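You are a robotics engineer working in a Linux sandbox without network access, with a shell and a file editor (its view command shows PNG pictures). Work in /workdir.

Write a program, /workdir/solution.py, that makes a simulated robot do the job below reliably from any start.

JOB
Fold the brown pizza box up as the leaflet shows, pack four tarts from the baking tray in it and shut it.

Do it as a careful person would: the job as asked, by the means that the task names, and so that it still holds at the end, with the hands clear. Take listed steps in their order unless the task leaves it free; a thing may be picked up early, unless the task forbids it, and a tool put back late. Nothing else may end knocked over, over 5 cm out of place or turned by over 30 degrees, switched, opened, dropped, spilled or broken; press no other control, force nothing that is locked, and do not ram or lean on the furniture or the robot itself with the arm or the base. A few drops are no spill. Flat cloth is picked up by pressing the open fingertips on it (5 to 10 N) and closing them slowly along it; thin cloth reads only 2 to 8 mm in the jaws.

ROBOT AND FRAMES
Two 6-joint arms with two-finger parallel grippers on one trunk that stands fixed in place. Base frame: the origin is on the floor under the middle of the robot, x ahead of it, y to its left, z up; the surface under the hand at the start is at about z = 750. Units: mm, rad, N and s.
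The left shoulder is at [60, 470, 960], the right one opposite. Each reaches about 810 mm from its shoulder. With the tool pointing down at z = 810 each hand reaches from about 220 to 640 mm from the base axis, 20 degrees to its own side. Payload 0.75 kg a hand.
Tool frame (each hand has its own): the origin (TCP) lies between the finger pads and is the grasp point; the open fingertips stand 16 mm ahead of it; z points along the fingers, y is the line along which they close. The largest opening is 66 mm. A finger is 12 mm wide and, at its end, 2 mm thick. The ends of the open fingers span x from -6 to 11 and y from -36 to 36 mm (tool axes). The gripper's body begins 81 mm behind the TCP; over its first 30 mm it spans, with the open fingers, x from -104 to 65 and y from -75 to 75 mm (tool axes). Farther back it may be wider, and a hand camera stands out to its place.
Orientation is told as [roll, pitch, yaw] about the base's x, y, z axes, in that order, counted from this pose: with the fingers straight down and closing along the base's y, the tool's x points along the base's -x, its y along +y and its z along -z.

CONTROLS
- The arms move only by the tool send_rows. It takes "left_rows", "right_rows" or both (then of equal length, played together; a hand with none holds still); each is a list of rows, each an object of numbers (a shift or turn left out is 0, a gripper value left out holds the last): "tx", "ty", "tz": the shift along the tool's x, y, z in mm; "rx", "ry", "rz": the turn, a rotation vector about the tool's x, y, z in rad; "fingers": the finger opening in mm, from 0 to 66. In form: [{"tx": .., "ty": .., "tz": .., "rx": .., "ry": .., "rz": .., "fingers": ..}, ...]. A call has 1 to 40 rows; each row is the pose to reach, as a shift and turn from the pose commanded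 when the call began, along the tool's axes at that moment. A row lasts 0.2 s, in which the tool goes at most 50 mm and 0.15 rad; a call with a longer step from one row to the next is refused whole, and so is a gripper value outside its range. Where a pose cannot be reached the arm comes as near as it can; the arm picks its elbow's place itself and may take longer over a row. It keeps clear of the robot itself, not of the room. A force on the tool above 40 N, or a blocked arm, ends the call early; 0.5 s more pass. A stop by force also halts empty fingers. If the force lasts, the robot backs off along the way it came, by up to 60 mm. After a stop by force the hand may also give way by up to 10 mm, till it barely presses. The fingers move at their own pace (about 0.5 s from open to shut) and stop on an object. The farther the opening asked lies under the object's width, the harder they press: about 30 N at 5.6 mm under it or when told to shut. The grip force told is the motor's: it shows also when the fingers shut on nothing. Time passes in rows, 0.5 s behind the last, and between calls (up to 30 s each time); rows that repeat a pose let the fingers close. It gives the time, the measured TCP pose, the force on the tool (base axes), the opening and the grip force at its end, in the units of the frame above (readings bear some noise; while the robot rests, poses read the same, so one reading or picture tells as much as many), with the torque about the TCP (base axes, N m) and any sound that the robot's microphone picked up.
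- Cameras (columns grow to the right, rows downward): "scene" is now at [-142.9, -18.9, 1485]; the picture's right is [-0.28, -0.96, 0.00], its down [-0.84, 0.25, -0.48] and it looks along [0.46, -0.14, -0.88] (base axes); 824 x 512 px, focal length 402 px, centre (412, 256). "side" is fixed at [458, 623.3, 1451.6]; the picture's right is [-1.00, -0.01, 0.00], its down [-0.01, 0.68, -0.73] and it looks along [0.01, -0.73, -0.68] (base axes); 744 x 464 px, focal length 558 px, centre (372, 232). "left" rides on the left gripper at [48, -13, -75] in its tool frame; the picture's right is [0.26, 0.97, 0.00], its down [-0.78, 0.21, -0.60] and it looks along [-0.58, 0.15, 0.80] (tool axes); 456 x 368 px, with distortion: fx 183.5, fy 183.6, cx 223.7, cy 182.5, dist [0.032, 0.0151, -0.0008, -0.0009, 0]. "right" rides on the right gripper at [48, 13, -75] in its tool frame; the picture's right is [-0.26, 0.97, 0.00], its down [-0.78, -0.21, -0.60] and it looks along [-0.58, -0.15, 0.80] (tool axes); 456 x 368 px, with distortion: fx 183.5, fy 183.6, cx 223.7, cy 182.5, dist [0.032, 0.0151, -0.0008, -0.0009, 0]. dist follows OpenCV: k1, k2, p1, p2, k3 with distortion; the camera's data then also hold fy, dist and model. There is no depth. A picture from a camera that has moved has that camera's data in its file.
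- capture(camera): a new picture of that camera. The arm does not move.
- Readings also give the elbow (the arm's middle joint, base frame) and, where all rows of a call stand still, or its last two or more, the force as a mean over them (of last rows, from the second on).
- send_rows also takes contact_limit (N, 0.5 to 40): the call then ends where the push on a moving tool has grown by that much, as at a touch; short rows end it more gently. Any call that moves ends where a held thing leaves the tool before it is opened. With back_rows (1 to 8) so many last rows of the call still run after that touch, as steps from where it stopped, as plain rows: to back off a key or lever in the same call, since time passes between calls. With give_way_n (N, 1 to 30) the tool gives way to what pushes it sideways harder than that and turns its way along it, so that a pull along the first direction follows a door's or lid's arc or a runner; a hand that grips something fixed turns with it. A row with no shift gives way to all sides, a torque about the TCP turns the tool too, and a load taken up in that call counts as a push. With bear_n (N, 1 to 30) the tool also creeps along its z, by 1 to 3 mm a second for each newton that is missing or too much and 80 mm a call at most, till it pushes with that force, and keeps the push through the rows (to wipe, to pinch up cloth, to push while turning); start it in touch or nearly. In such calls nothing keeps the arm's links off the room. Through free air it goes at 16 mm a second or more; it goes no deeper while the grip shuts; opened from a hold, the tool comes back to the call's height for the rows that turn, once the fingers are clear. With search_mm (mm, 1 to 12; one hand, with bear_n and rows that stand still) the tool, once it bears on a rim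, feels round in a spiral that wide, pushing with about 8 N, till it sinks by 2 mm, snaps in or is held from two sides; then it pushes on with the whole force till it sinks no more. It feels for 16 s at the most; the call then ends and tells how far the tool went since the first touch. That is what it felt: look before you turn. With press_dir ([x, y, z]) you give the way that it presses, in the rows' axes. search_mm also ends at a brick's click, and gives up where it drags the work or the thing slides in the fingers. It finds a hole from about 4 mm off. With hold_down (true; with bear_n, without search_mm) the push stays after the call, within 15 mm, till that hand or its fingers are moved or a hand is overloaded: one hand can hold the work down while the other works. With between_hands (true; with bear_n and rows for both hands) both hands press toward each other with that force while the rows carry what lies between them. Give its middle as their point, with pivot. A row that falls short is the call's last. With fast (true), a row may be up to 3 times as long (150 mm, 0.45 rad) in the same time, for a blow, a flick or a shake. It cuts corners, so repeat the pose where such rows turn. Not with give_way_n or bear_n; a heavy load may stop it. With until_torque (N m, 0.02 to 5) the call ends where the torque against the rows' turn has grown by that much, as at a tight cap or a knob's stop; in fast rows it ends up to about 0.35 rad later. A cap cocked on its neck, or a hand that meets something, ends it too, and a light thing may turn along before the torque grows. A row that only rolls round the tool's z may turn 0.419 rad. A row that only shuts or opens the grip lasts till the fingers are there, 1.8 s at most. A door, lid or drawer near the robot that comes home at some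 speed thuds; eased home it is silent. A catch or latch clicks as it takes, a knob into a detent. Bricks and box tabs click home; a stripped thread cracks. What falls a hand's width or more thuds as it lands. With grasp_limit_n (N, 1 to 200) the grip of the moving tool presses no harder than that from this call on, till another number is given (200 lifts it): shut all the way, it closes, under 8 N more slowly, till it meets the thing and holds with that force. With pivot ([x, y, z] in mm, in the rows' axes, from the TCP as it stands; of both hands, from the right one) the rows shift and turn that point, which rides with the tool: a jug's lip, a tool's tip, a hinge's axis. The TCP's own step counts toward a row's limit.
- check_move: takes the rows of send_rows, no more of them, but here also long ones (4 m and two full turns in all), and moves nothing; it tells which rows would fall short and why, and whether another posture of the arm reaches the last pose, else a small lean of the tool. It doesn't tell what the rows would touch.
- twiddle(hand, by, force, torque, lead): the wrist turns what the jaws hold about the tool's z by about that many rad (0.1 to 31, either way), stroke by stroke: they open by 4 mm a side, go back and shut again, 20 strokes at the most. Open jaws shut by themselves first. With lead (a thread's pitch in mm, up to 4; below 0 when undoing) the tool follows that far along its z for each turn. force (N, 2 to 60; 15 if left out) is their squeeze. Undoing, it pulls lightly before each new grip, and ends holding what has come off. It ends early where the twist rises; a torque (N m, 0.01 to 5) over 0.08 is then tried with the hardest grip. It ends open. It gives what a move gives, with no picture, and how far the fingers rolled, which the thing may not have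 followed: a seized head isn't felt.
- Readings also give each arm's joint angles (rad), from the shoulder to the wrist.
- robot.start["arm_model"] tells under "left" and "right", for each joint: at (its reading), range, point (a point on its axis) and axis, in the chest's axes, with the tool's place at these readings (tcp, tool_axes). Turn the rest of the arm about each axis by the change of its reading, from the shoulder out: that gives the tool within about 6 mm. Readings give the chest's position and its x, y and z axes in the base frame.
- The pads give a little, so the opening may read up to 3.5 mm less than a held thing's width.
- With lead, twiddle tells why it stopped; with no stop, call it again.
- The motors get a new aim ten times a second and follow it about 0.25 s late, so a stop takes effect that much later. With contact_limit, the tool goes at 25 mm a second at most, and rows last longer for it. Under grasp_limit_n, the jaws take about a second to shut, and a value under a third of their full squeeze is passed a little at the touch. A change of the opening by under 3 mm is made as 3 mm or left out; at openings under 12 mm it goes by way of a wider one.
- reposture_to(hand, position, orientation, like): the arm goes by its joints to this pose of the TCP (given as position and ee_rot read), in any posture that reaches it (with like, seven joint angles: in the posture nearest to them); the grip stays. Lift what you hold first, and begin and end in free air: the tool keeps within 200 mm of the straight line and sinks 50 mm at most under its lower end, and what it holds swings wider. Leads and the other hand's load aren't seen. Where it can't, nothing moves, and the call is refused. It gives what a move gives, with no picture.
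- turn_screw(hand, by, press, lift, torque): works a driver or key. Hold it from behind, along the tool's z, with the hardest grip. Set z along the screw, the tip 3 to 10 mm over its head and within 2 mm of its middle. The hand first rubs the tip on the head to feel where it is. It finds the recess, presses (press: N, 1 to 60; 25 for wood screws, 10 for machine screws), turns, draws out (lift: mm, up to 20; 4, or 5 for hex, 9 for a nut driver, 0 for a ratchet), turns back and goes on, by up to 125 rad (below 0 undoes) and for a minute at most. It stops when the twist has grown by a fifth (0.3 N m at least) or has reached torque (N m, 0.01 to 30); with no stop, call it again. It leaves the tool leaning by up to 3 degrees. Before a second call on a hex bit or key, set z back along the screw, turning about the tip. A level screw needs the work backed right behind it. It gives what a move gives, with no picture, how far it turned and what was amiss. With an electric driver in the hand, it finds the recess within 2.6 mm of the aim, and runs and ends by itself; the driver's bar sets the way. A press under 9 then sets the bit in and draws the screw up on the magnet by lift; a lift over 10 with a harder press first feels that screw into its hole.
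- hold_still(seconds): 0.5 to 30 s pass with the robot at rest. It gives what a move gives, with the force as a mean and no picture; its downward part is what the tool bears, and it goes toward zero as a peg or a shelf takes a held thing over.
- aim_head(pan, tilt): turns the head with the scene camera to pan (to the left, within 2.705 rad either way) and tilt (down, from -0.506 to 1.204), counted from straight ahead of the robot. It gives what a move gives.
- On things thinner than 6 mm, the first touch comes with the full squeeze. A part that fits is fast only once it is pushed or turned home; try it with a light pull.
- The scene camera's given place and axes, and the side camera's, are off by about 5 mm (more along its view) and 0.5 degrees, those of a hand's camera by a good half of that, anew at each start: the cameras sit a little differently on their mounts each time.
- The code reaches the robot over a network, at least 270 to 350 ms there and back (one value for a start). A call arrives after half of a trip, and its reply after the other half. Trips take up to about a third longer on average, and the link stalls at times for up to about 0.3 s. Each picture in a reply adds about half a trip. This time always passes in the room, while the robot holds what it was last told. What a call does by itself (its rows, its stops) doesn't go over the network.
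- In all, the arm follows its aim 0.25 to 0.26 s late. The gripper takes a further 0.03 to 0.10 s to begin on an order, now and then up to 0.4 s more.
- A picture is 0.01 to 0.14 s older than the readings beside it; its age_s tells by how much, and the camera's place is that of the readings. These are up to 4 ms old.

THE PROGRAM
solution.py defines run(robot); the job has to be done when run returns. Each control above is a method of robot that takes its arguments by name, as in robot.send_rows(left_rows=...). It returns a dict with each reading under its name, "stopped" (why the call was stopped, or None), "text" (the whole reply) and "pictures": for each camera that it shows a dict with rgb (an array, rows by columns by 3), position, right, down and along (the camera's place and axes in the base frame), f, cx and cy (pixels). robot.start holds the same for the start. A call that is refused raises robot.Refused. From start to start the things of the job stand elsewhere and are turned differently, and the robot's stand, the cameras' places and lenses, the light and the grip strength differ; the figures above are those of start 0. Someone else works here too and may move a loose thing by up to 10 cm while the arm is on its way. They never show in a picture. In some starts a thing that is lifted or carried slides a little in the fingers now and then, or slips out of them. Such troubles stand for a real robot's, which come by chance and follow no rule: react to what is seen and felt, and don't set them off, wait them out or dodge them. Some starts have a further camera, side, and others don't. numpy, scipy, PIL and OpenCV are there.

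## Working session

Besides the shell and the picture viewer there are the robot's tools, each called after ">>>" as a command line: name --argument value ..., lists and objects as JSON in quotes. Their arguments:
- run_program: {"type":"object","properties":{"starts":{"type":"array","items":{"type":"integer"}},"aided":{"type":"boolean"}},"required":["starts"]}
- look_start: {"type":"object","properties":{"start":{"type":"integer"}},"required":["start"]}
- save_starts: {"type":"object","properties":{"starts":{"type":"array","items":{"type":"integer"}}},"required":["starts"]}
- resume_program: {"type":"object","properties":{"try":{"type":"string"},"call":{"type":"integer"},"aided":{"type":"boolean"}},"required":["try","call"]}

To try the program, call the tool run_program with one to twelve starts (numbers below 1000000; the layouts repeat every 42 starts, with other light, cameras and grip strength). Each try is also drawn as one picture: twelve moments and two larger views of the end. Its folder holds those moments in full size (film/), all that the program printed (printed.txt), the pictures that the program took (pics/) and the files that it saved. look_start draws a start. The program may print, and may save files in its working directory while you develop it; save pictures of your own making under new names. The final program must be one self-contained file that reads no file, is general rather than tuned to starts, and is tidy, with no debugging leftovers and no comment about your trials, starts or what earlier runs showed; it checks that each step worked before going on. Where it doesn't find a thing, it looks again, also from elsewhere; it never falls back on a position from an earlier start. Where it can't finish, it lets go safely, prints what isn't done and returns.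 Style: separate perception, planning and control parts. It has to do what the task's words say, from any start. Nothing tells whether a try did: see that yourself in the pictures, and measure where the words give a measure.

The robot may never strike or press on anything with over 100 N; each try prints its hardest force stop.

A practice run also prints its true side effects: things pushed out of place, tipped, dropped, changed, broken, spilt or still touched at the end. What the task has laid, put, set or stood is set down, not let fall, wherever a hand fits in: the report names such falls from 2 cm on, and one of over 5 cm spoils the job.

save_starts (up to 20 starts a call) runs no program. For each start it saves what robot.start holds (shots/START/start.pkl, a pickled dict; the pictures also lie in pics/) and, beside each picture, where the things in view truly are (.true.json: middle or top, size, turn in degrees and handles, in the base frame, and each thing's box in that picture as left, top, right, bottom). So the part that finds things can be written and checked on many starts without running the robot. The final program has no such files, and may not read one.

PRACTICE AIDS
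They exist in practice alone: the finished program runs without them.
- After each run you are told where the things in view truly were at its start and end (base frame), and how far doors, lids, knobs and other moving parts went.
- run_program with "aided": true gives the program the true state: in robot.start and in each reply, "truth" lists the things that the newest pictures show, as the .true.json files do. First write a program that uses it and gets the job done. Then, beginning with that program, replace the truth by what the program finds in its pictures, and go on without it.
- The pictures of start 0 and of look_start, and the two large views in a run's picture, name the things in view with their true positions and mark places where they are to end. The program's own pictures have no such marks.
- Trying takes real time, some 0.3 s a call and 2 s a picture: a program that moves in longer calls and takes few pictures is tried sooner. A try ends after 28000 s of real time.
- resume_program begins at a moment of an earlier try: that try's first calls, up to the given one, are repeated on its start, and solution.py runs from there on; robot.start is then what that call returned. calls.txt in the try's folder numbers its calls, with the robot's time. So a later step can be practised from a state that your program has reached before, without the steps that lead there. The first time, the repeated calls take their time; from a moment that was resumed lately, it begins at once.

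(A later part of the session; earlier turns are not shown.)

View /workdir/v/m.png

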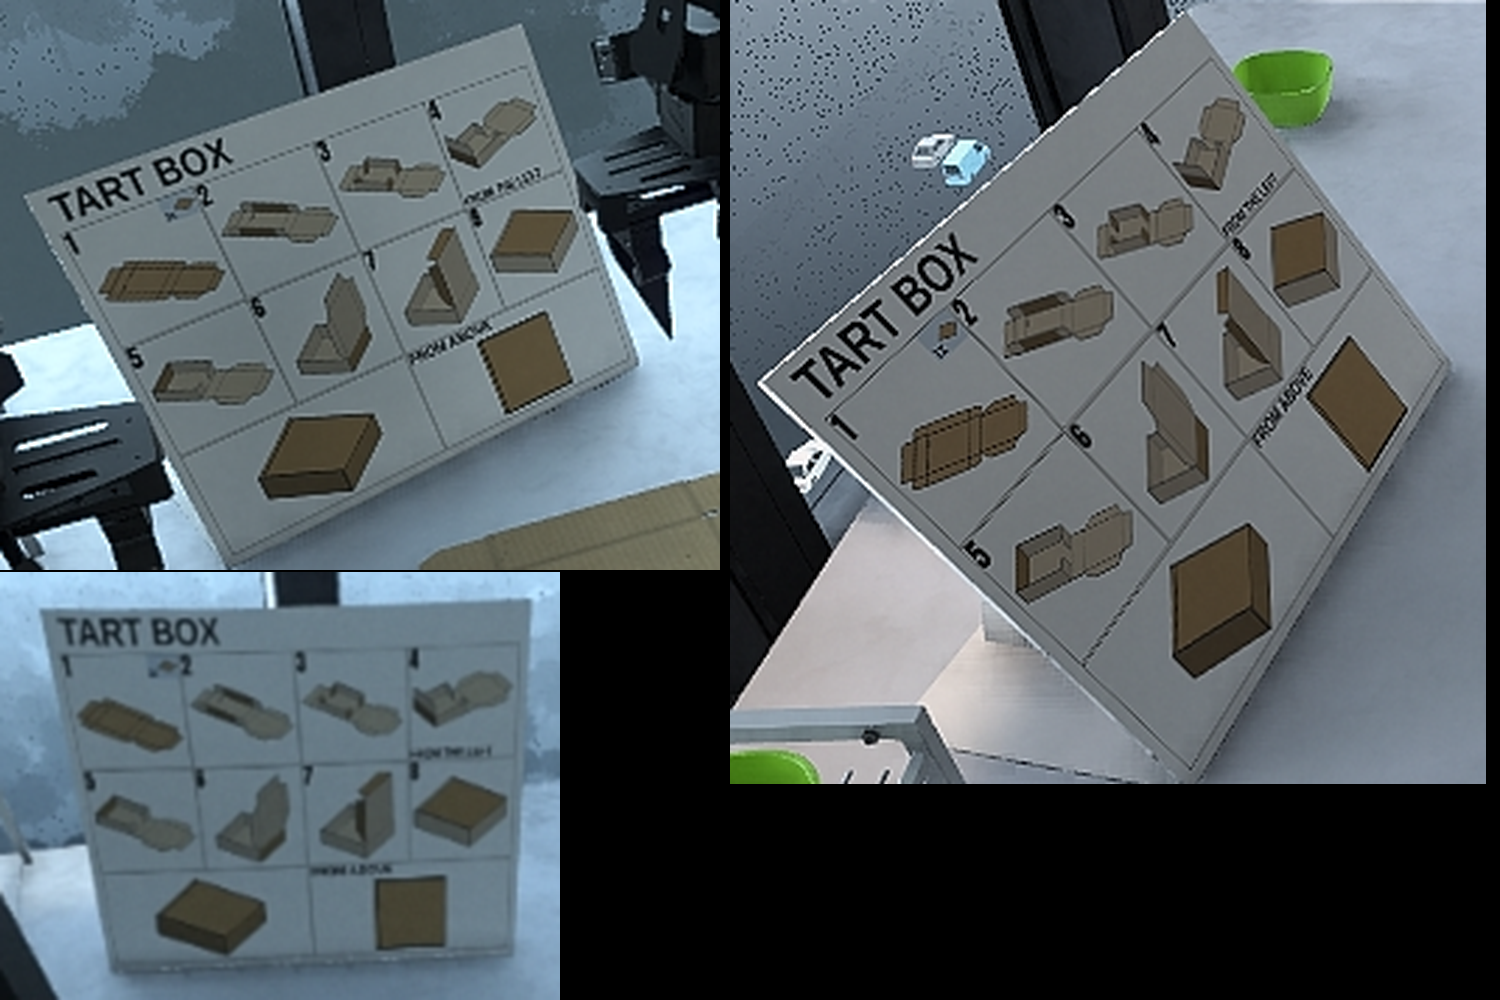

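```bash
cd /workdir; cat > dev/lib.py <<'E'
import math, time, pickle
import numpy as np
import cv2
from scipy.spatial.transform import Rotation as Rot

R0 = np.diag([-1.0, 1.0, -1.0])
def rot(axis, deg):
    a = np.asarray(axis, float)
    return Rot.from_rotvec(a / np.linalg.norm(a) * math.radians(deg)).as_matrix()
def rz(d): return rot([0, 0, 1], d)
def ry(d): return rot([0, 1, 0], d)
def rx(d): return rot([1, 0, 0], d)
def pose(R, p):
    T = np.eye(4); T[:3, :3] = R; T[:3, 3] = p
    return T
def inv(T):
    return pose(T[:3, :3].T, -T[:3, :3].T @ T[:3, 3])
def rpy2R(r): return Rot.from_euler('xyz', r).as_matrix() @ R0
def R2rpy(R): return Rot.from_matrix(R @ R0).as_euler('xyz')
def rv(R): return Rot.from_matrix(R).as_rotvec()
def lerp(A, B, t):
    return pose(A[:3, :3] @ Rot.from_rotvec(rv(A[:3, :3].T @ B[:3, :3]) * t).as_matrix(), A[:3, 3] + t * (B[:3, 3] - A[:3, 3]))
def f1(v): return '[' + ' '.join('%.1f' % x for x in np.ravel(v)) + ']'

class Rig:
    def __init__(s, robot, cmd=None):
        s.r = robot; s.last = robot.start; s.n = 0
        s.cmd = {h: s.meas(h) for h in ('left', 'right')}
        if cmd: s.cmd.update({h: np.array(T) for h, T in cmd.items()})
    def meas(s, h):
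        return pose(rpy2R(s.last[h + '_ee_rot']), s.last[h + '_position'])
    def take(s, r):
        s.n += 1
        if 'left_position' in r: s.last = r
        return r
    def jump(s, h, T):
        r = s.take(s.r.reposture_to(hand=h, position=[float(x) for x in T[:3, 3]], orientation=[float(x) for x in R2rpy(T[:3, :3])]))
        s.cmd[h] = T.copy()
        return r
    def path(s, h, way, step, ang):
        out = []; A = s.cmd[h]
        for w in way:
            B, f = w if isinstance(w, tuple) else (w, None)
            n = max(1, math.ceil(np.linalg.norm(B[:3, 3] - A[:3, 3]) / step), math.ceil(np.linalg.norm(rv(A[:3, :3].T @ B[:3, :3])) / ang))
            out += [(lerp(A, B, (i + 1) / n), f) for i in range(n)]
            A = B
        return out
    def move(s, step=30, ang=0.12, opts={}, **ways):
        P = {h: s.path(h, w if isinstance(w, list) else [w], step, ang) for h, w in ways.items()}
        n = max(len(p) for p in P.values())
        for p in P.values(): p += [p[-1]] * (n - len(p))
        for k in range(0, n, 40):
            a = {}
            for h, p in P.items():
                rows = []
                for T, f in p[k:k + 40]:
                    D = inv(s.cmd[h]) @ T; w = rv(D[:3, :3])
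                    row = dict(zip(('tx', 'ty', 'tz', 'rx', 'ry', 'rz'), map(float, (*D[:3, 3], *w))))
                    if f is not None: row['fingers'] = float(f)
                    rows.append(row)
                a[h + '_rows'] = rows
            r = s.take(s.r.send_rows(**a, **opts))
            for h, p in P.items(): s.cmd[h] = p[k:k + 40][-1][0]
            if r['stopped']:
                print('STOPPED', r['stopped'])
                for h in P: s.cmd[h] = s.meas(h)
                return r
        return r
    def cap(s, c):
        r = s.take(s.r.capture(camera=c))
        return r
    def show(s, tag, hs=('left', 'right')):
        for h in hs:
            M = s.meas(h); C = s.cmd[h]
            print(s.n, tag, h, 't', s.last['time'], 'pos', f1(M[:3, 3]), 'err', f1(M[:3, 3] - C[:3, 3]), 'rot', f1(np.degrees(rv(M[:3, :3] @ C[:3, :3].T))), 'F', f1(s.last[h + '_force']), 'w', s.last[h + '_width'])
def angles(r):
    o = []
    for t in r.get('truth', []):
        if 'now' in t: o.append('%s=%.0f' % (''.join(w[0] for w in t['name'].split()[3:]) if 'back wall' not in t['name'] else 'BW', t['now']))
        elif t['name'] == 'brown pizza box': o.append('box %s y%.0f t%s' % (t['centre'], t['yaw'], t['tilt']))
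    return ' '.join(sorted(o))
E
cat > dev/mk.sh <<'E'
#!/bin/bash
cd /workdir; cat dev/lib.py "$@" > solution.py; python3 -m py_compile solution.py && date
E
chmod +x dev/mk.sh
python3 - <<'E'
import pickle,numpy as np
d=pickle.load(open('/workdir/shots/0/start.pkl','rb'))
def ray(c,u,v):
    p=d['pictures'][c]; return p['position'],p['along']+p['right']*(u-p['cx'])/p['f']+p['down']*(v-p['cy'])/p['f']
def onz(c,u,v,z=750):
    o,r=ray(c,u,v); return (o+r*(z-o[2])/r[2]).round()
print('leaflet bottom',onz('scene',285,100),onz('scene',443,93),onz('side',175,308),onz('side',268,160))
print('table',onz('scene',55,328),onz('scene',755,158),onz('side',445,32),onz('side',515,460))
for z in (800,833,860): print('plate',onz('scene',0,375,z),onz('scene',640,207,z),onz('scene',803,422,z),onz('side',478,66,z),onz('side',600,460,z))
E
```

```text
leaflet bottom [789.  57. 750.] [ 697. -352.  750.] [783.  49. 750.] [ 695. -360.  750.]
table [285. 561. 750.] [ 268. -999.  750.] [  259. -1027.   750.] [279. 293. 750.]
plate [194. 600. 800.] [ 194. -613.  800.] [-246. -634.  800.] [ 207. -704.  800.] [190. 316. 800.]
plate [177. 570. 833.] [ 178. -584.  833.] [-241. -605.  833.] [ 220. -636.  833.] [204. 331. 833.]
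plate [164. 546. 860.] [ 165. -561.  860.] [-237. -580.  860.] [ 230. -581.  860.] [215. 344. 860.]
```

```bash
cd /workdir; cat > dev/e1.py <<'E'
def run(robot):
    g = Rig(robot)
    t0 = time.time()
    print(angles(robot.start))
    r = g.jump('right', pose(R0, [350, -250, 1000])); print(r['text'], r.keys(), time.time() - t0); g.show('jump')
    def lookpose(cam, yaw, pitch):
        R = rz(yaw) @ ry(-pitch) @ R0
        return pose(R, np.array(cam) - R @ np.array([48, 13, -75]))
    r = g.move(right=lookpose([600, -230, 1030], -4, 40)); print(r['text'], r.keys(), r.get('pictures', {}).keys(), time.time() - t0); g.show('look')
    r = g.cap('right'); print(r['text'], r.keys(), time.time() - t0)
    for c in ([630, -130, 1030], [630, -40, 1030], [620, -60, 930], [610, -210, 930]):
        g.move(right=lookpose(c, -4, 40)); g.show('look'); g.cap('right')
    g.move(right=lookpose([450, -200, 1000], -4, 0))
    for c in ([400, -60, 950], [380, -220, 950], [330, -360, 950]):
        g.move(right=lookpose(c, -15, -25)); g.show('look'); r = g.cap('right'); print(angles(r))
    r = robot.check_move(right_rows=[dict(tx=-600)]); print(r)
    r = g.take(robot.aim_head(pan=-0.3, tilt=0.9)); print(r['text'], r.get('pictures', {}).keys())
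    g.move(right=pose(R0, [350, -600, 1000]), left=pose(rz(90) @ R0, [400, 300, 900])); g.show('away')
    g.cap('scene'); g.cap('side')
    g.move(left=(pose(rz(0) @ R0, [400, 300, 900]), 0)); g.show('away'); g.cap('left'); g.cap('side')
    print(time.time() - t0)
E
dev/mk.sh dev/e1.py
```

```text
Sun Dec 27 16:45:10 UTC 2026
```

>>> run_program --starts '[0]' --aided true

```text
start 0: the program ran to its end; ended at 36 s after 26 calls; force stops 0; side effects: none; picture: runs/002_start0/film.png
truly, at the start (base frame, mm): brown pizza box middle [438.0, -149.0, 751.0], turned 156.0 degrees; tart middle [501.0, 224.0, 764.0], turned 87.0 degrees; brown pizza box inside top [438.0, -150.0, 753.0], turned 156.0 degrees; tart middle [564.0, 124.0, 764.0], turned 37.0 degrees; tart middle [583.0, 206.0, 764.0], turned 137.0 degrees; tart middle [482.0, 143.0, 764.0], turned -13.0 degrees; baking tray middle [532.0, 174.0, 754.0], turned -13.0 degrees; brown pizza box right front ear middle [385.0, 3.0, 751.0], turned to -0.0 degrees (shut 90.0, open 0.0); brown pizza box right side middle [337.0, -104.0, 751.0], turned to 0.0 degrees (shut 90.0, open 0.0); red towel middle [416.0, 440.0, 771.0], its own corners [[446.0, 491.0, 751.0], [460.0, 377.0, 751.0], [414.0, 402.0, 787.0], [389.0, 546.0, 751.0]], 27% lying open; brown pizza box right back ear middle [291.0, -209.0, 751.0], turned to 0.0 degrees (shut 90.0, open 0.0); brown pizza box inner wall middle [508.0, 7.0, 751.0], turned to 0.0 degrees (shut 90.0, open 0.0); brown pizza box wall top middle [497.0, -18.0, 751.0], turned to -0.0 degrees (shut 90.0, open 0.0); brown pizza box front wall middle [486.0, -43.0, 751.0], turned to -0.0 degrees (shut 90.0, open 0.0); brown pizza box back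 wall middle [391.0, -255.0, 751.0], turned to -0.0 degrees (shut 90.0, open 0.0); brown pizza box right lid wing middle [253.0, -317.0, 751.0], turned to 0.0 degrees (shut 90.0, open 0.0)
truly, at the end (base frame, mm): brown pizza box middle [438.0, -149.0, 751.0], turned 156.0 degrees; tart middle [501.0, 224.0, 764.0], turned 87.0 degrees; brown pizza box inside top [438.0, -150.0, 753.0], turned 156.0 degrees; tart middle [564.0, 124.0, 764.0], turned 37.0 degrees; tart middle [583.0, 206.0, 764.0], turned 137.0 degrees; tart middle [482.0, 143.0, 764.0], turned -13.0 degrees; red towel middle [416.0, 440.0, 771.0], its own corners [[446.0, 491.0, 751.0], [460.0, 377.0, 751.0], [414.0, 402.0, 787.0], [389.0, 546.0, 751.0]], 27% lying open; baking tray middle [532.0, 174.0, 754.0], turned -13.0 degrees; brown pizza box right front ear middle [385.0, 3.0, 751.0], turned to -0.0 degrees (shut 90.0, open 0.0); brown pizza box inner wall middle [508.0, 7.0, 751.0], turned to 0.0 degrees (shut 90.0, open 0.0); brown pizza box wall top middle [497.0, -18.0, 751.0], turned to -0.0 degrees (shut 90.0, open 0.0); brown pizza box front wall middle [486.0, -43.0, 751.0], turned to -0.0 degrees (shut 90.0, open 0.0); brown pizza box lid flap middle [303.0, -452.0, 751.0], turned to 0.0 degrees (shut 90.0, open 0.0); brown pizza box right side middle [337.0, -104.0, 751.0], turned to 0.0 degrees (shut 90.0, open 0.0); brown pizza box left lid wing middle [437.0, -399.0, 751.0], turned to 0.0 degrees (shut 90.0, open 0.0)
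truly, parts that move: brown pizza box right front ear turns from 90 (shut) to 0 (open) degrees: -0 at the start, -0 to -0 on the way, -0 at the end; brown pizza box right side turns from 90 (shut) to 0 (open) degrees: 0 at the start, 0 to 0 on the way, 0 at the end; brown pizza box right back ear turns from 90 (shut) to 0 (open) degrees: 0 at the start, 0 to 0 on the way, 0 at the end; brown pizza box inner wall turns from 90 (shut) to 0 (open) degrees: 0 at the start, 0 to 0 on the way, 0 at the end; brown pizza box wall top turns from 90 (shut) to 0 (open) degrees: -0 at the start, -0 to -0 on the way, -0 at the end; brown pizza box front wall turns from 90 (shut) to 0 (open) degrees: -0 at the start, -0 to -0 on the way, -0 at the end; brown pizza box back wall turns from 90 (shut) to 0 (open) degrees: -0 at the start, -0 to -0 on the way, -0 at the end; brown pizza box right lid wing turns from 90 (shut) to 0 (open) degrees: 0 at the start, 0 to 0 on the way, 0 at the end
box back wall', 'centre': [391.0, -255.0, 751.0], 'moves': 'turns', 'axis': [-0.91, 0.41, 0.0], 'pivot': [401.0, -232.0, 751.0], 'now': -0.0, 'shut_open': [90.0, 0.0]}, {'name': 'brown pizza box left back ear', 'centre': [492.0, -299.0, 751.0], 'handles': [[475.0, -314.0, 751.0]], 'moves': 'turns', 'axis': [-0.91, 0.41, 0.0], 'pivot': [504.0, -275.0, 751.0], 'now': 0.0, 'shut_open': [90.0, 0.0]}, {'name': 'baking tray', 'centre': [532.0, 174.0, 754.0], 'size': [170.0, 170.0, 9.0], 'yaw': -13.0, 'tilt': 0, 'foot_top_z': [750.0, 759.0]}, {'name': 'brown pizza box right front ear', 'centre': [385.0, 3.0, 751.0], 'handles': [[399.0, 23.0, 751.0]], 'moves': 'turns', 'axis': [0.91, -0.41, 0.0], 'pivot': [373.0, -23.0, 751.0], 'now': -0.0, 'shut_open': [90.0, 0.0]}, {'name': 'brown pizza box right back ear',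 'centre': [291.0, -209.0, 751.0], 'handles': [[286.0, -229.0, 751.0]], 'moves': 'turns', 'axis': [-0.91, 0.41, 0.0], 'pivot': [301.0, -184.0, 751.0], 'now': 0.0, 'shut_open': [90.0, 0.0]}, {'name': 'red towel', 'centre': [416.0, 440.0, 771.0], 'corners': [[492.0, 436.0, 771.0], [369.0, 550.0, 751.0], [298.0, 442.0, 770.0], [454.0, 357.0, 751.0]], 'top_z': 813.0, 'own_corners': [[446.0, 491.0, 751.0], [460.0, 377.0, 751.0], [414.0, 402.0, 787.0], [389.0, 546.0, 751.0]], 'lies_open': 0.27}], 'pictures': {}}
time: 26.0
left_position: [365.3, 202.0, 1012.5]
left_ee_rot: [0.01, 0.01, -0.004]
left_force: [-0.7, 0.1, -1.1]
left_ft_torque: [0.04, 0.0, 0.02]
left_width: 66.0
left_grasp_force: 0.1
left_joint angles: [0.721, 0.175, 0.0, 1.504, -0.002, 1.477, 0.716]
left_elbow: [143.1, 396.9, 1244.8]
right_position: [316.3, -523.1, 855.6]
right_ee_rot: [0.0, 0.461, -0.265]
right_force: [2.7, -1.0, -1.1]
right_ft_torque: [0.0, 0.08, -0.05]
right_width: 66.0
right_grasp_force: 0.0
right_joint angles: [-0.22, 0.241, 0.0, 2.072, 0.021, 1.29, 0.033]
right_elbow: [186.1, -498.0, 1237.0]
chest position: [0.1, 0.1, 960.1]
chest axes: [[1.0, 0.0, 0.0], [0.0, 1.0, 0.0], [0.0, 0.0, 1.0]]
head pan, tilt: [-0.3, 0.901] dict_keys([])
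20 away left t 29.7 pos [399.9 297.2 905.1] err [-0.1 -2.8 5.1] rot [-0.4 -0.5 -0.1] F [0.5 -0.2 1.5] w 66.0
20 away right t 29.7 pos [330.6 -746.6 994.4] err [-19.4 -146.6 -5.6] rot [0.7 0.7 0.2] F [-1.4 2.0 -1.3] w 66.0
23 away left t 34.5 pos [400.3 298.8 902.3] err [0.3 -1.2 2.3] rot [-0.3 -0.2 0.3] F [-2.1 0.6 1.0] w 0.0
23 away right t 34.5 pos [330.8 -746.9 994.8] err [-19.2 -146.9 -5.2] rot [0.7 0.6 0.2] F [-1.3 1.9 -0.9] w 66.0
33.77434849739075
```

```bash
cd /workdir; ls runs/002_start0 runs/002_start0/pics; cat runs/002_start0/calls.txt | cut -c1-150 | head -30; cut -c1-260 runs/002_start0/printed.txt | grep -v -E "^(left_|chest|head|right_(joint|elbow|ft|grasp|width))" | head -50
```

```text
runs/002_start0:
calls.txt
film
film.png
pics
printed.txt
solution.py

runs/002_start0/pics:
000_left.json
000_left.png
000_right.json
000_right.png
000_scene.json
000_scene.png
000_side.json
000_side.png
004_right.json
004_right.png
006_right.json
006_right.png
008_right.json
008_right.png
011_right.json
011_right.png
013_right.json
013_right.png
017_right.json
017_right.png
019_right.json
019_right.png
022_right.json
022_right.png
027_scene.json
027_scene.png
028_side.json
028_side.png
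030_left.json
030_left.png
031_side.json
031_side.png
1 1.7 s reposture_to
2 5.0 s send_rows
3 5.5 s capture
4 7.0 s send_rows
5 7.3 s capture
6 8.6 s send_rows
7 9.0 s capture
8 10.9 s send_rows
9 11.3 s capture
10 13.6 s send_rows
11 13.9 s capture
12 16.3 s send_rows
13 18.5 s send_rows
14 18.9 s capture
15 21.2 s send_rows
16 21.6 s capture
17 23.6 s send_rows
18 24.0 s capture
19 24.5 s check_move
20 26.0 s aim_head
21 29.7 s send_rows
22 30.1 s capture
23 30.7 s capture
24 34.5 s send_rows
25 34.8 s capture
26 35.4 s capture
BW=-0 box [438.0, -149.0, 751.0] y156 t0 fw=-0 iw=0 rbe=0 rfe=-0 rlw=0 rs=0 wt=-0
time: 1.7
right_position: [349.6, -248.2, 991.8]
right_ee_rot: [-0.014, 0.021, 0.0]
right_force: [3.1, 2.2, 1.2]
1 jump left t 1.7 pos [365.4 202.2 1012.5] err [-0.1 0.0 0.0] rot [0.0 0.0 0.0] F [-0.2 -0.5 0.0] w 66.0
1 jump right t 1.7 pos [349.6 -248.2 991.8] err [-0.4 1.8 -8.2] rot [-0.8 1.2 0.0] F [3.1 2.2 1.2] w 66.0
time: 5.0
right_position: [680.8, -247.6, 992.2]
right_ee_rot: [-0.01, -0.672, -0.063]
right_force: [-4.8, -3.1, -1.2]
right joints allow a turn about the tool's z of: [2.443, -3.665]
2 look left t 5.0 pos [365.4 202.2 1012.5] err [-0.1 0.0 0.0] rot [0.0 0.0 0.0] F [-0.7 -0.3 -0.5] w 66.0
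2 look right t 5.0 pos [680.8 -247.6 992.2] err [-3.1 1.3 -11.2] rot [-0.3 1.5 0.0] F [-4.8 -3.1 -1.2] w 66.0
taken dict_keys(['stopped', 'text', 'taken', 'truth', 'pictures']) 5.139694452285767
4 look left t 7.0 pos [365.4 202.2 1012.5] err [-0.1 0.0 0.0] rot [0.0 0.0 0.0] F [-1.0 -0.9 0.0] w 66.0
4 look right t 7.0 pos [693.1 -209.3 992.4] err [-20.8 -60.4 -11.0] rot [-0.4 1.1 -0.1] F [-1.6 -0.5 1.0] w 66.0
6 look left t 8.6 pos [365.4 202.2 1012.5] err [-0.1 0.0 0.0] rot [0.0 0.0 0.0] F [-0.6 -0.9 0.1] w 66.0
6 look right t 8.6 pos [693.3 -209.4 992.9] err [-20.6 -150.5 -10.5] rot [-0.3 0.9 -0.1] F [-1.3 -2.4 0.8] w 66.0
8 look left t 10.9 pos [365.4 202.1 1012.5] err [-0.1 -0.1 0.0] rot [0.0 0.0 0.0] F [0.9 0.0 -0.5] w 66.0
8 look right t 10.9 pos [679.6 -227.3 874.2] err [-24.3 -148.4 -29.2] rot [-1.1 2.7 0.1] F [6.2 3.6 -1.2] w 66.0
10 look left t 13.6 pos [365.4 202.1 1012.5] err [-0.1 -0.1 0.0] rot [0.0 0.0 0.0] F [0.1 0.7 0.0] w 66.0
10 look right t 13.6 pos [673.0 -380.8 879.1] err [-20.9 -151.9 -24.3] rot [-0.6 2.3 -0.4] F [4.7 1.3 -1.9] w 66.0
13 look left t 18.5 pos [365.4 202.1 1012.5] err [-0.1 -0.1 0.0] rot [0.0 0.0 0.0] F [0.0 -0.6 0.0] w 66.0
13 look right t 18.5 pos [386.9 -230.1 856.2] err [-21.1 -154.5 -5.5] rot [-0.4 0.4 0.2] F [-3.2 -1.6 0.0] w 66.0
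BW=-0 box [438.0, -149.0, 751.0] y156 t0 fw=-0 l=-0 lbe=0 llw=0 ls=0 rbe=0 rfe=-0 rlw=0 rs=0
15 look left t 21.2 pos [365.3 202.0 1012.5] err [-0.2 -0.2 0.0] rot [0.0 0.0 0.0] F [-0.4 -0.4 -0.9] w 66.0
15 look right t 21.2 pos [366.4 -384.1 852.2] err [-21.6 -148.5 -9.5] rot [-0.1 1.6 -0.2] F [3.2 0.0 -0.4] w 66.0
BW=-0 box [438.0, -149.0, 751.0] y156 t0 l=-0 lbe=0 lf=0 llw=0 ls=0 rbe=0 rlw=0 rs=0
17 look left t 23.6 pos [365.3 202.0 1012.5] err [-0.2 -0.2 0.0] rot [0.0 0.0 0.0] F [0.5 0.4 -0.5] w 66.0
17 look right t 23.6 pos [316.6 -523.0 855.5] err [-21.4 -147.4 -6.2] rot [0.5 1.3 -0.3] F [1.6 -0.8 -1.1] w 66.0
BW=-0 box [438.0, -149.0, 751.0] y156 t0 l=-0 lbe=0 lf=0 llw=0 rbe=0 rfe=-0 rlw=0
{'stopped': None, 'text': 'right hand would fall short: row 1 (row 1: joint 2 at its end (1 is at the shoulder); short by 331.0 mm and 0.0 rad; no clear posture reaches the last pose from here)', 'right hand would fall short': 'row 1 (row 1: joint 2 at its end
time: 26.0
right_position: [316.3, -523.1, 855.6]
right_ee_rot: [0.0, 0.461, -0.265]
right_force: [2.7, -1.0, -1.1]
20 away left t 29.7 pos [399.9 297.2 905.1] err [-0.1 -2.8 5.1] rot [-0.4 -0.5 -0.1] F [0.5 -0.2 1.5] w 66.0
20 away right t 29.7 pos [330.6 -746.6 994.4] err [-19.4 -146.6 -5.6] rot [0.7 0.7 0.2] F [-1.4 2.0 -1.3] w 66.0
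23 away left t 34.5 pos [400.3 298.8 902.3] err [0.3 -1.2 2.3] rot [-0.3 -0.2 0.3] F [-2.1 0.6 1.0] w 0.0
23 away right t 34.5 pos [330.8 -746.9 994.8] err [-19.2 -146.9 -5.2] rot [0.7 0.6 0.2] F [-1.3 1.9 -0.9] w 66.0
33.77434849739075
```

```bash
cd /workdir; cat > dev/mont.py <<'E'
import sys
from PIL import Image, ImageDraw
# mont.py out cols scale file[:x0,y0,x1,y1][:r] ...
out,cols,sc=sys.argv[1],int(sys.argv[2]),float(sys.argv[3])
ims=[]
for a in sys.argv[4:]:
    p=a.split(':'); im=Image.open(p[0]).convert('RGB')
    for q in p[1:]:
        if q=='r': im=im.rotate(180)
        elif q=='g': im=im.point(lambda v:int(255*(v/255)**0.6))
        else: im=im.crop(tuple(map(int,q.split(','))))
    im=im.resize((int(im.width*sc),int(im.height*sc)),Image.LANCZOS)
    ImageDraw.Draw(im).text((3,3),p[0].split('/')[-1][:-4],fill=(255,255,0))
    ims.append(im)
w=max(i.width for i in ims); h=max(i.height for i in ims)
M=Image.new('RGB',(w*cols,h*((len(ims)+cols-1)//cols)))
for i,im in enumerate(ims): M.paste(im,(w*(i%cols),h*(i//cols)))
M.save(out)
E
P=runs/002_start0/pics; python3 dev/mont.py v/m.png 2 1.6 $P/004_right.png:r:g $P/011_right.png:r:g $P/017_right.png:r $P/019_right.png:r
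```

```text
(no output)
```

View /workdir/v/m.png

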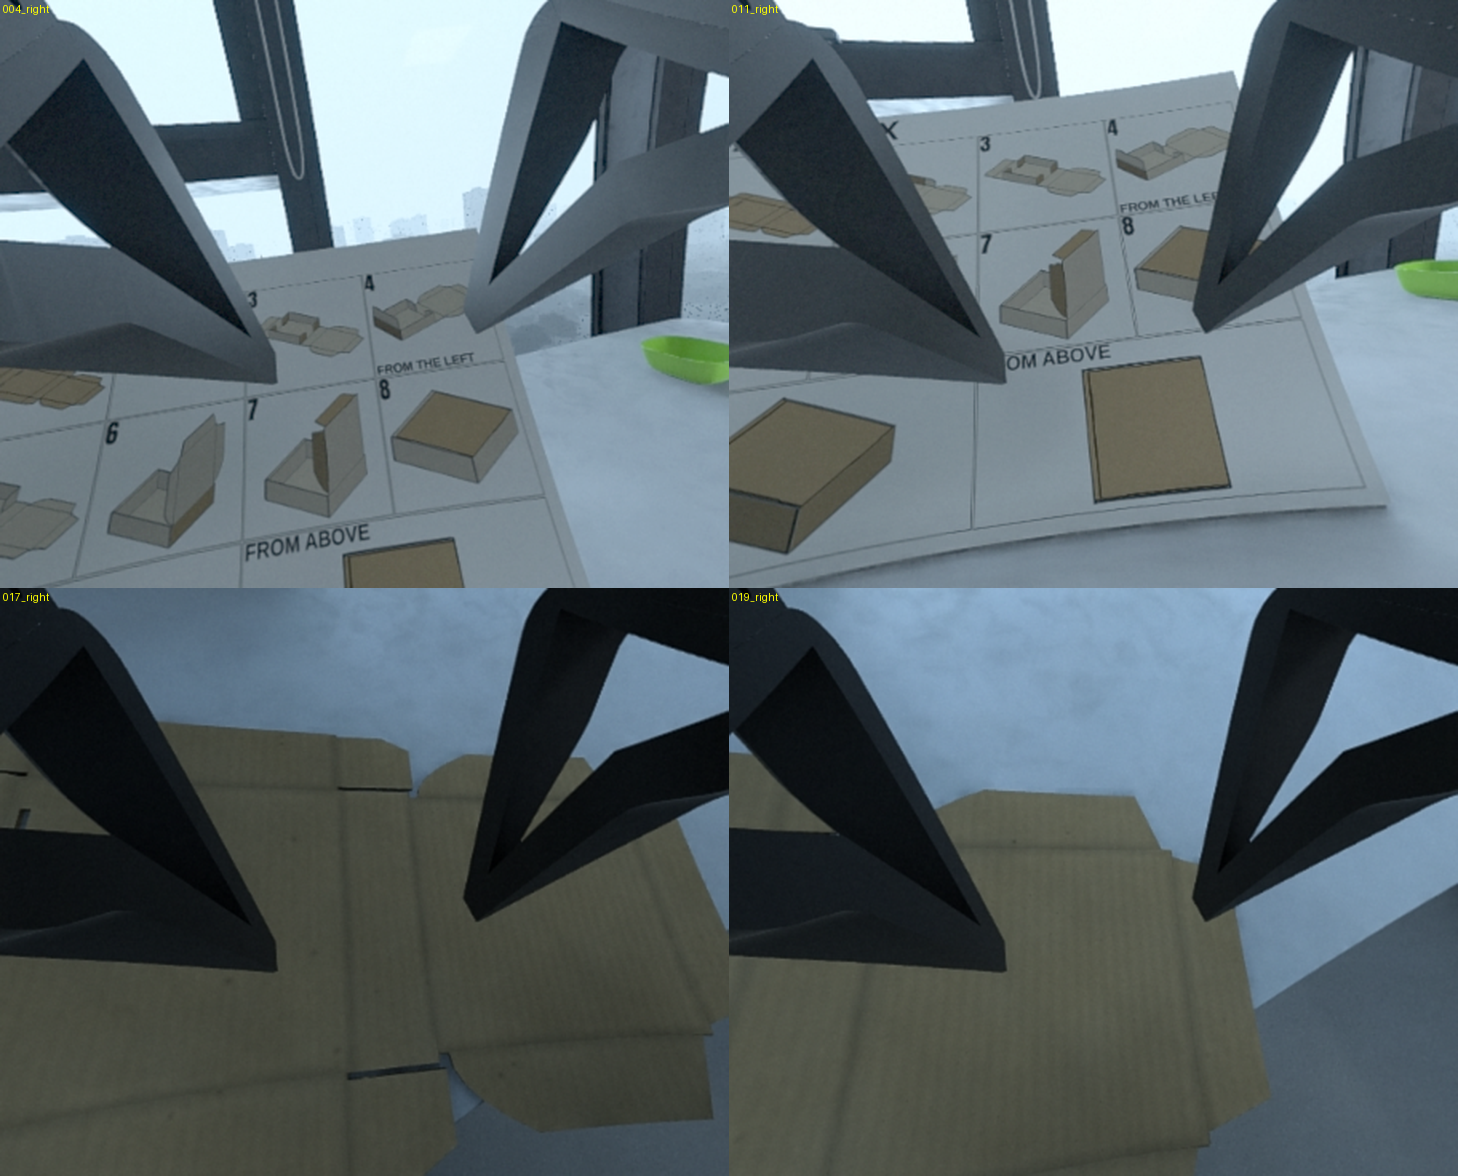

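```bash
cd /workdir; cat > dev/util.py <<'E'
import json, pickle, glob, sys, math
import numpy as np, cv2
from PIL import Image
sys.path.insert(0,'/workdir/dev')
from lib import *
def loadpic(path):
    d=json.load(open(path[:-4]+'.json'))
    for k in ('position','right','down','along','dist'):
        if k in d: d[k]=np.array(d[k],float)
    d['rgb']=np.array(Image.open(path).convert('RGB'))
    return d
def project(p,X):
    X=np.asarray(X,float)-p['position']
    z=X@p['along']; x=X@p['right']/z; y=X@p['down']/z
    if 'dist' in p:
        k1,k2,p1,p2,k3=p['dist']; r2=x*x+y*y; k=1+r2*(k1+r2*(k2+r2*k3))
        x,y=x*k+2*p1*x*y+p2*(r2+2*x*x), y*k+p1*(r2+2*y*y)+2*p2*x*y
    return np.stack([p['cx']+p['f']*x,p['cy']+p.get('fy',p['f'])*y],-1)
def truth(s):
    th={}; 
    for f in glob.glob(f'/workdir/shots/{s}/pics/*.true.json'):
        for t in json.load(open(f))['things']:
            if t['name']=='tart': th.setdefault('tarts',set()).add(tuple(t['centre']))
            else: th[t['name']]=t
    return th
def boxpose(th):
    b=th['brown pizza box']; return pose(rz(b['yaw']-180),[b['centre'][0],b['centre'][1],750])
def ortho(p,B,res=2.5,xr=(-160,160),yr=(-380,230),z=3):
    xs=np.arange(xr[1],xr[0],-1/res); ys=np.arange(yr[1],yr[0],-1/res)
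    Y,X=np.meshgrid(ys,xs)
    P=np.stack([X,Y,np.full_like(X,z)],-1)@B[:3,:3].T+B[:3,3]
    uv=project(p,P).astype(np.float32)
    return cv2.remap(p['rgb'],uv[...,0],uv[...,1],cv2.INTER_CUBIC)
E
python3 - <<'E'
import sys; sys.path.insert(0,'dev')
from util import *
import os
# parts in the box frame
acc={}
for s in range(20):
    th=truth(s); B=boxpose(th); Bi=inv(B)
    for n,t in th.items():
        if n!='tarts' and 'pivot' in t:
            f=lambda q:(Bi@np.r_[q,1])[:3]
            acc.setdefault(n,[]).append(np.r_[f(t['pivot']),f(t['centre']),f(t['handles'][0]) if 'handles' in t else [0,0,0]])
for n,v in sorted(acc.items()): print(n[16:].ljust(16),len(v),f1(np.mean(v,0)))
ims=[]
ref=None
for s in (8,12,2,17,16,13,15,19,6,11,1,9,5):
    p=loadpic(f'shots/{s}/pics/000_scene.png'); o=ortho(p,boxpose(truth(s))).astype(np.float32)
    m=cv2.GaussianBlur(np.clip((o[...,0]-o[...,2])/(o.sum(-1)+20)*8+0.3,0,1),(0,0),3)
    if ref is None: ref=m
    W=np.eye(2,3,dtype=np.float32)
    try: cc,W=cv2.findTransformECC(ref,m,W,cv2.MOTION_AFFINE,(3,60,1e-5))
    except Exception as e: continue
    print(s,round(cc,3),W.round(3).ravel())
    if cc>0.9: ims.append(cv2.warpAffine(o,W,o.shape[1::-1],flags=cv2.INTER_CUBIC|cv2.WARP_INVERSE_MAP)/np.median(o[300:500,500:700]))
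M=np.clip(np.median(ims,0)*130,0,255).astype(np.uint8)
for y in range(-360,230,20):
    u=int((230-y)*2.5); cv2.line(M,(u,0),(u,10),(255,0,0)); cv2.putText(M,str(y),(u-14,22),0,0.35,(255,0,0))
for x in range(-140,160,20):
    v=int((160-x)*2.5); cv2.line(M,(0,v),(10,v),(255,0,0)); cv2.putText(M,str(x),(12,v+4),0,0.35,(255,0,0))
Image.fromarray(M).save('v/m.png')
E
```

```text
back wall        20 [-0.2 -91.6 1.0 -0.3 -115.8 1.0 0.0 0.0 0.0]
front wall       20 [0.1 91.6 1.0 0.1 115.9 1.0 0.0 0.0 0.0]
inner wall       18 [0.2 146.4 1.0 0.2 170.0 1.0 0.2 185.7 1.0]
left back ear    4 [111.4 -87.9 1.0 110.7 -114.8 1.0 101.0 -135.2 1.0]
left front ear   14 [111.3 88.0 1.0 110.7 117.5 1.0 101.0 140.0 1.0]
left lid wing    1 [82.0 -225.7 1.0 101.3 -229.0 1.0 114.3 -239.9 1.0]
left side        18 [86.5 -0.0 1.0 110.5 0.1 1.0 0.0 0.0 0.0]
lid              2 [0.6 -139.5 1.0 0.9 -225.8 1.0 0.0 0.0 0.0]
right back ear   18 [-111.5 -88.0 1.0 -110.6 -115.0 1.0 -106.5 -135.5 1.0]
right front ear  18 [-111.2 88.4 1.0 -110.5 117.6 1.0 -106.1 140.4 1.0]
right lid wing   4 [-81.9 -225.9 1.0 -100.3 -229.2 1.0 -113.5 -240.2 1.0]
right side       20 [-86.7 0.1 1.0 -110.9 0.1 1.0 0.0 0.0 0.0]
wall top         18 [0.2 139.6 1.0 0.2 143.2 1.0 0.0 0.0 0.0]
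8 1.0 [ 1. -0. -0. -0.  1. -0.]
12 0.989 [ 9.9400e-01  6.0000e-03 -6.1750e+00 -3.0000e-03  1.0000e+00 -4.4301e+01]
2 0.975 [ 9.770e-01  8.000e-03 -8.298e+00 -1.500e-02  9.800e-01 -9.604e+00]
17 0.986 [ 9.7600e-01  1.0000e-02  1.3694e+01 -1.4000e-02  9.7900e-01  1.4468e+01]
16 0.964 [ 9.6400e-01 -3.0000e-03  1.4894e+01  9.0000e-03  9.6000e-01  3.2635e+01]
13 0.862 [ 0.981 -0.033  6.117 -0.043  0.963 18.116]
15 0.986 [ 9.830e-01 -6.000e-03 -7.400e+00  1.200e-02  9.830e-01  1.323e+00]
19 0.969 [ 9.7700e-01  1.0000e-02 -8.9010e+00 -2.2000e-02  9.7000e-01  1.6092e+01]
6 0.989 [ 9.7500e-01  9.0000e-03 -1.0053e+01 -1.5000e-02  9.8000e-01 -6.5680e+00]
11 0.943 [ 9.750e-01 -1.200e-02  9.570e+00 -8.000e-03  9.760e-01  7.486e+00]
1 0.942 [ 9.9300e-01 -1.1000e-02  3.0578e+01 -1.6000e-02  9.4000e-01  5.9210e+00]
9 0.906 [ 9.940e-01  2.000e-03 -2.473e+00  7.000e-03  9.720e-01 -5.869e+00]
5 0.977 [ 9.970e-01  2.000e-03  2.246e+00  1.000e-03  1.013e+00 -9.930e+00]
```

View /workdir/v/m.png

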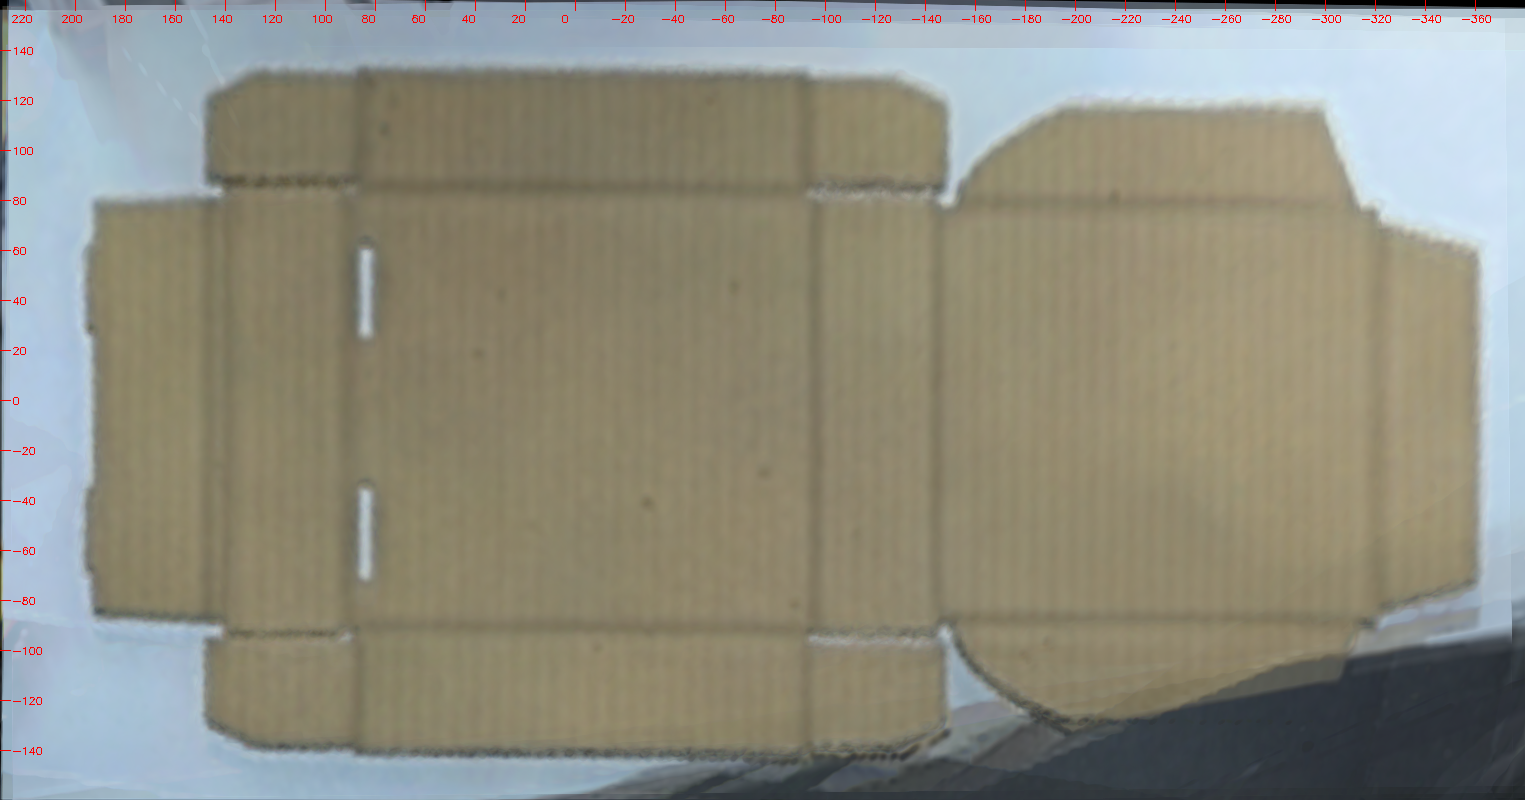

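```bash
cd /workdir; P=runs/002_start0/pics; ls runs/002_start0/film; python3 dev/mont.py v/m.png 2 1.0 $P/028_side.png:g $P/031_side.png:g $P/027_scene.png:g:0,0,744,464 $P/030_left.png:g
```

```text
00_0s.png
01_5s.png
02_5s.png
03_11s.png
04_16s.png
05_22s.png
06_22s.png
07_30s.png
08_30s.png
09_35s.png
10_35s.png
11_36s.png
```

View /workdir/v/m.png

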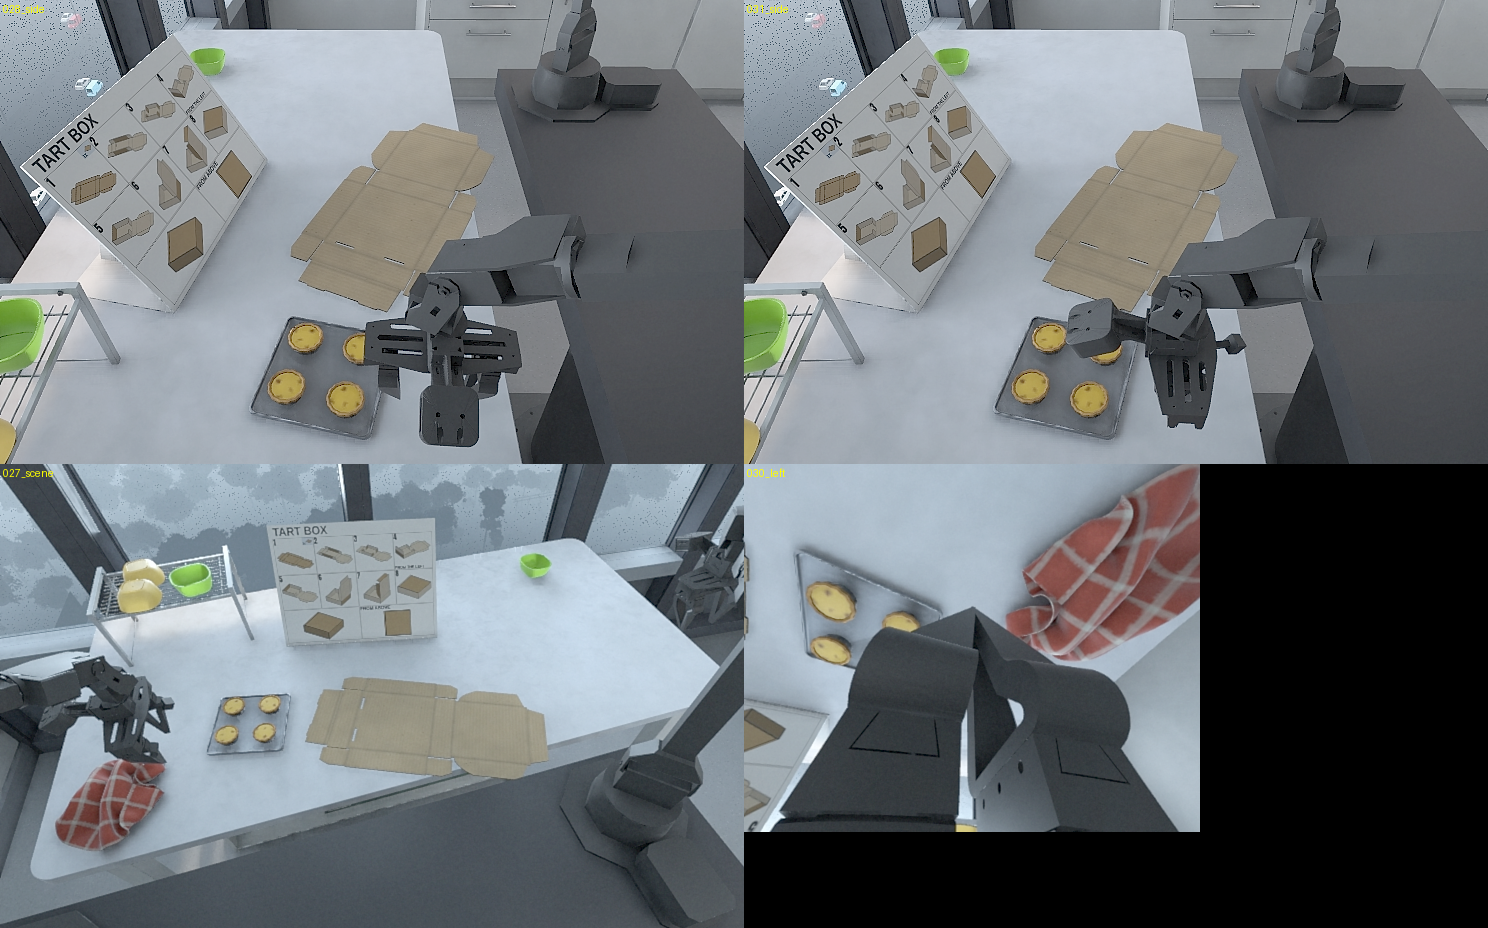

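```bash
cd /workdir; cat > dev/model0.py <<'E'
import numpy as np
HALF=[(0,191.5),(29,191.5),(31,194),(62,194),(64,191.5),(82.5,191.5),(82.5,139.5),(86.5,139.5),(86.5,91.5),(89.5,91.5),(89.5,146.5),(120,146.5),(133,128),(133,88),(134.5,88),(134.5,-88),(133,-88),(133,-124),(120,-142),(89.5,-142),(89.5,-91.5),(86.5,-91.5),(86.5,-139.5),(82,-139.5),(82,-147),(95,-153),(109,-168),(121,-187),(121,-291),(82,-303),(82,-312),(77,-312),(66,-350),(0,-350)]
OUT=np.array(HALF+[(-x,y) for x,y in HALF[::-1]],float)
E
python3 - <<'E'
import sys; sys.path.insert(0,'dev')
from util import *; from model0 import *
B=boxpose(truth(0))
def dens(P,n=10): return np.concatenate([np.linspace(P[i],P[i+1],n) for i in range(len(P)-1)])
ims=[]
for f in ('runs/002_start0/pics/000_right.png','runs/002_start0/pics/017_right.png','runs/002_start0/pics/019_right.png','runs/002_start0/pics/000_left.png'):
    p=loadpic(f); im=cv2.resize(p['rgb'],None,fx=1.5,fy=1.5,interpolation=cv2.INTER_CUBIC)
    P=dens(OUT); P=np.c_[P,np.full(len(P),3)]@B[:3,:3].T+B[:3,3]
    uv=project(p,P)
    cv2.polylines(im,[np.int32(uv*1.5)],False,(255,0,0))
    ims.append(im)
Image.fromarray(np.vstack([np.hstack(ims[:2]),np.hstack(ims[2:])])).save('v/m.png')
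E
```

```text
(no output)
```

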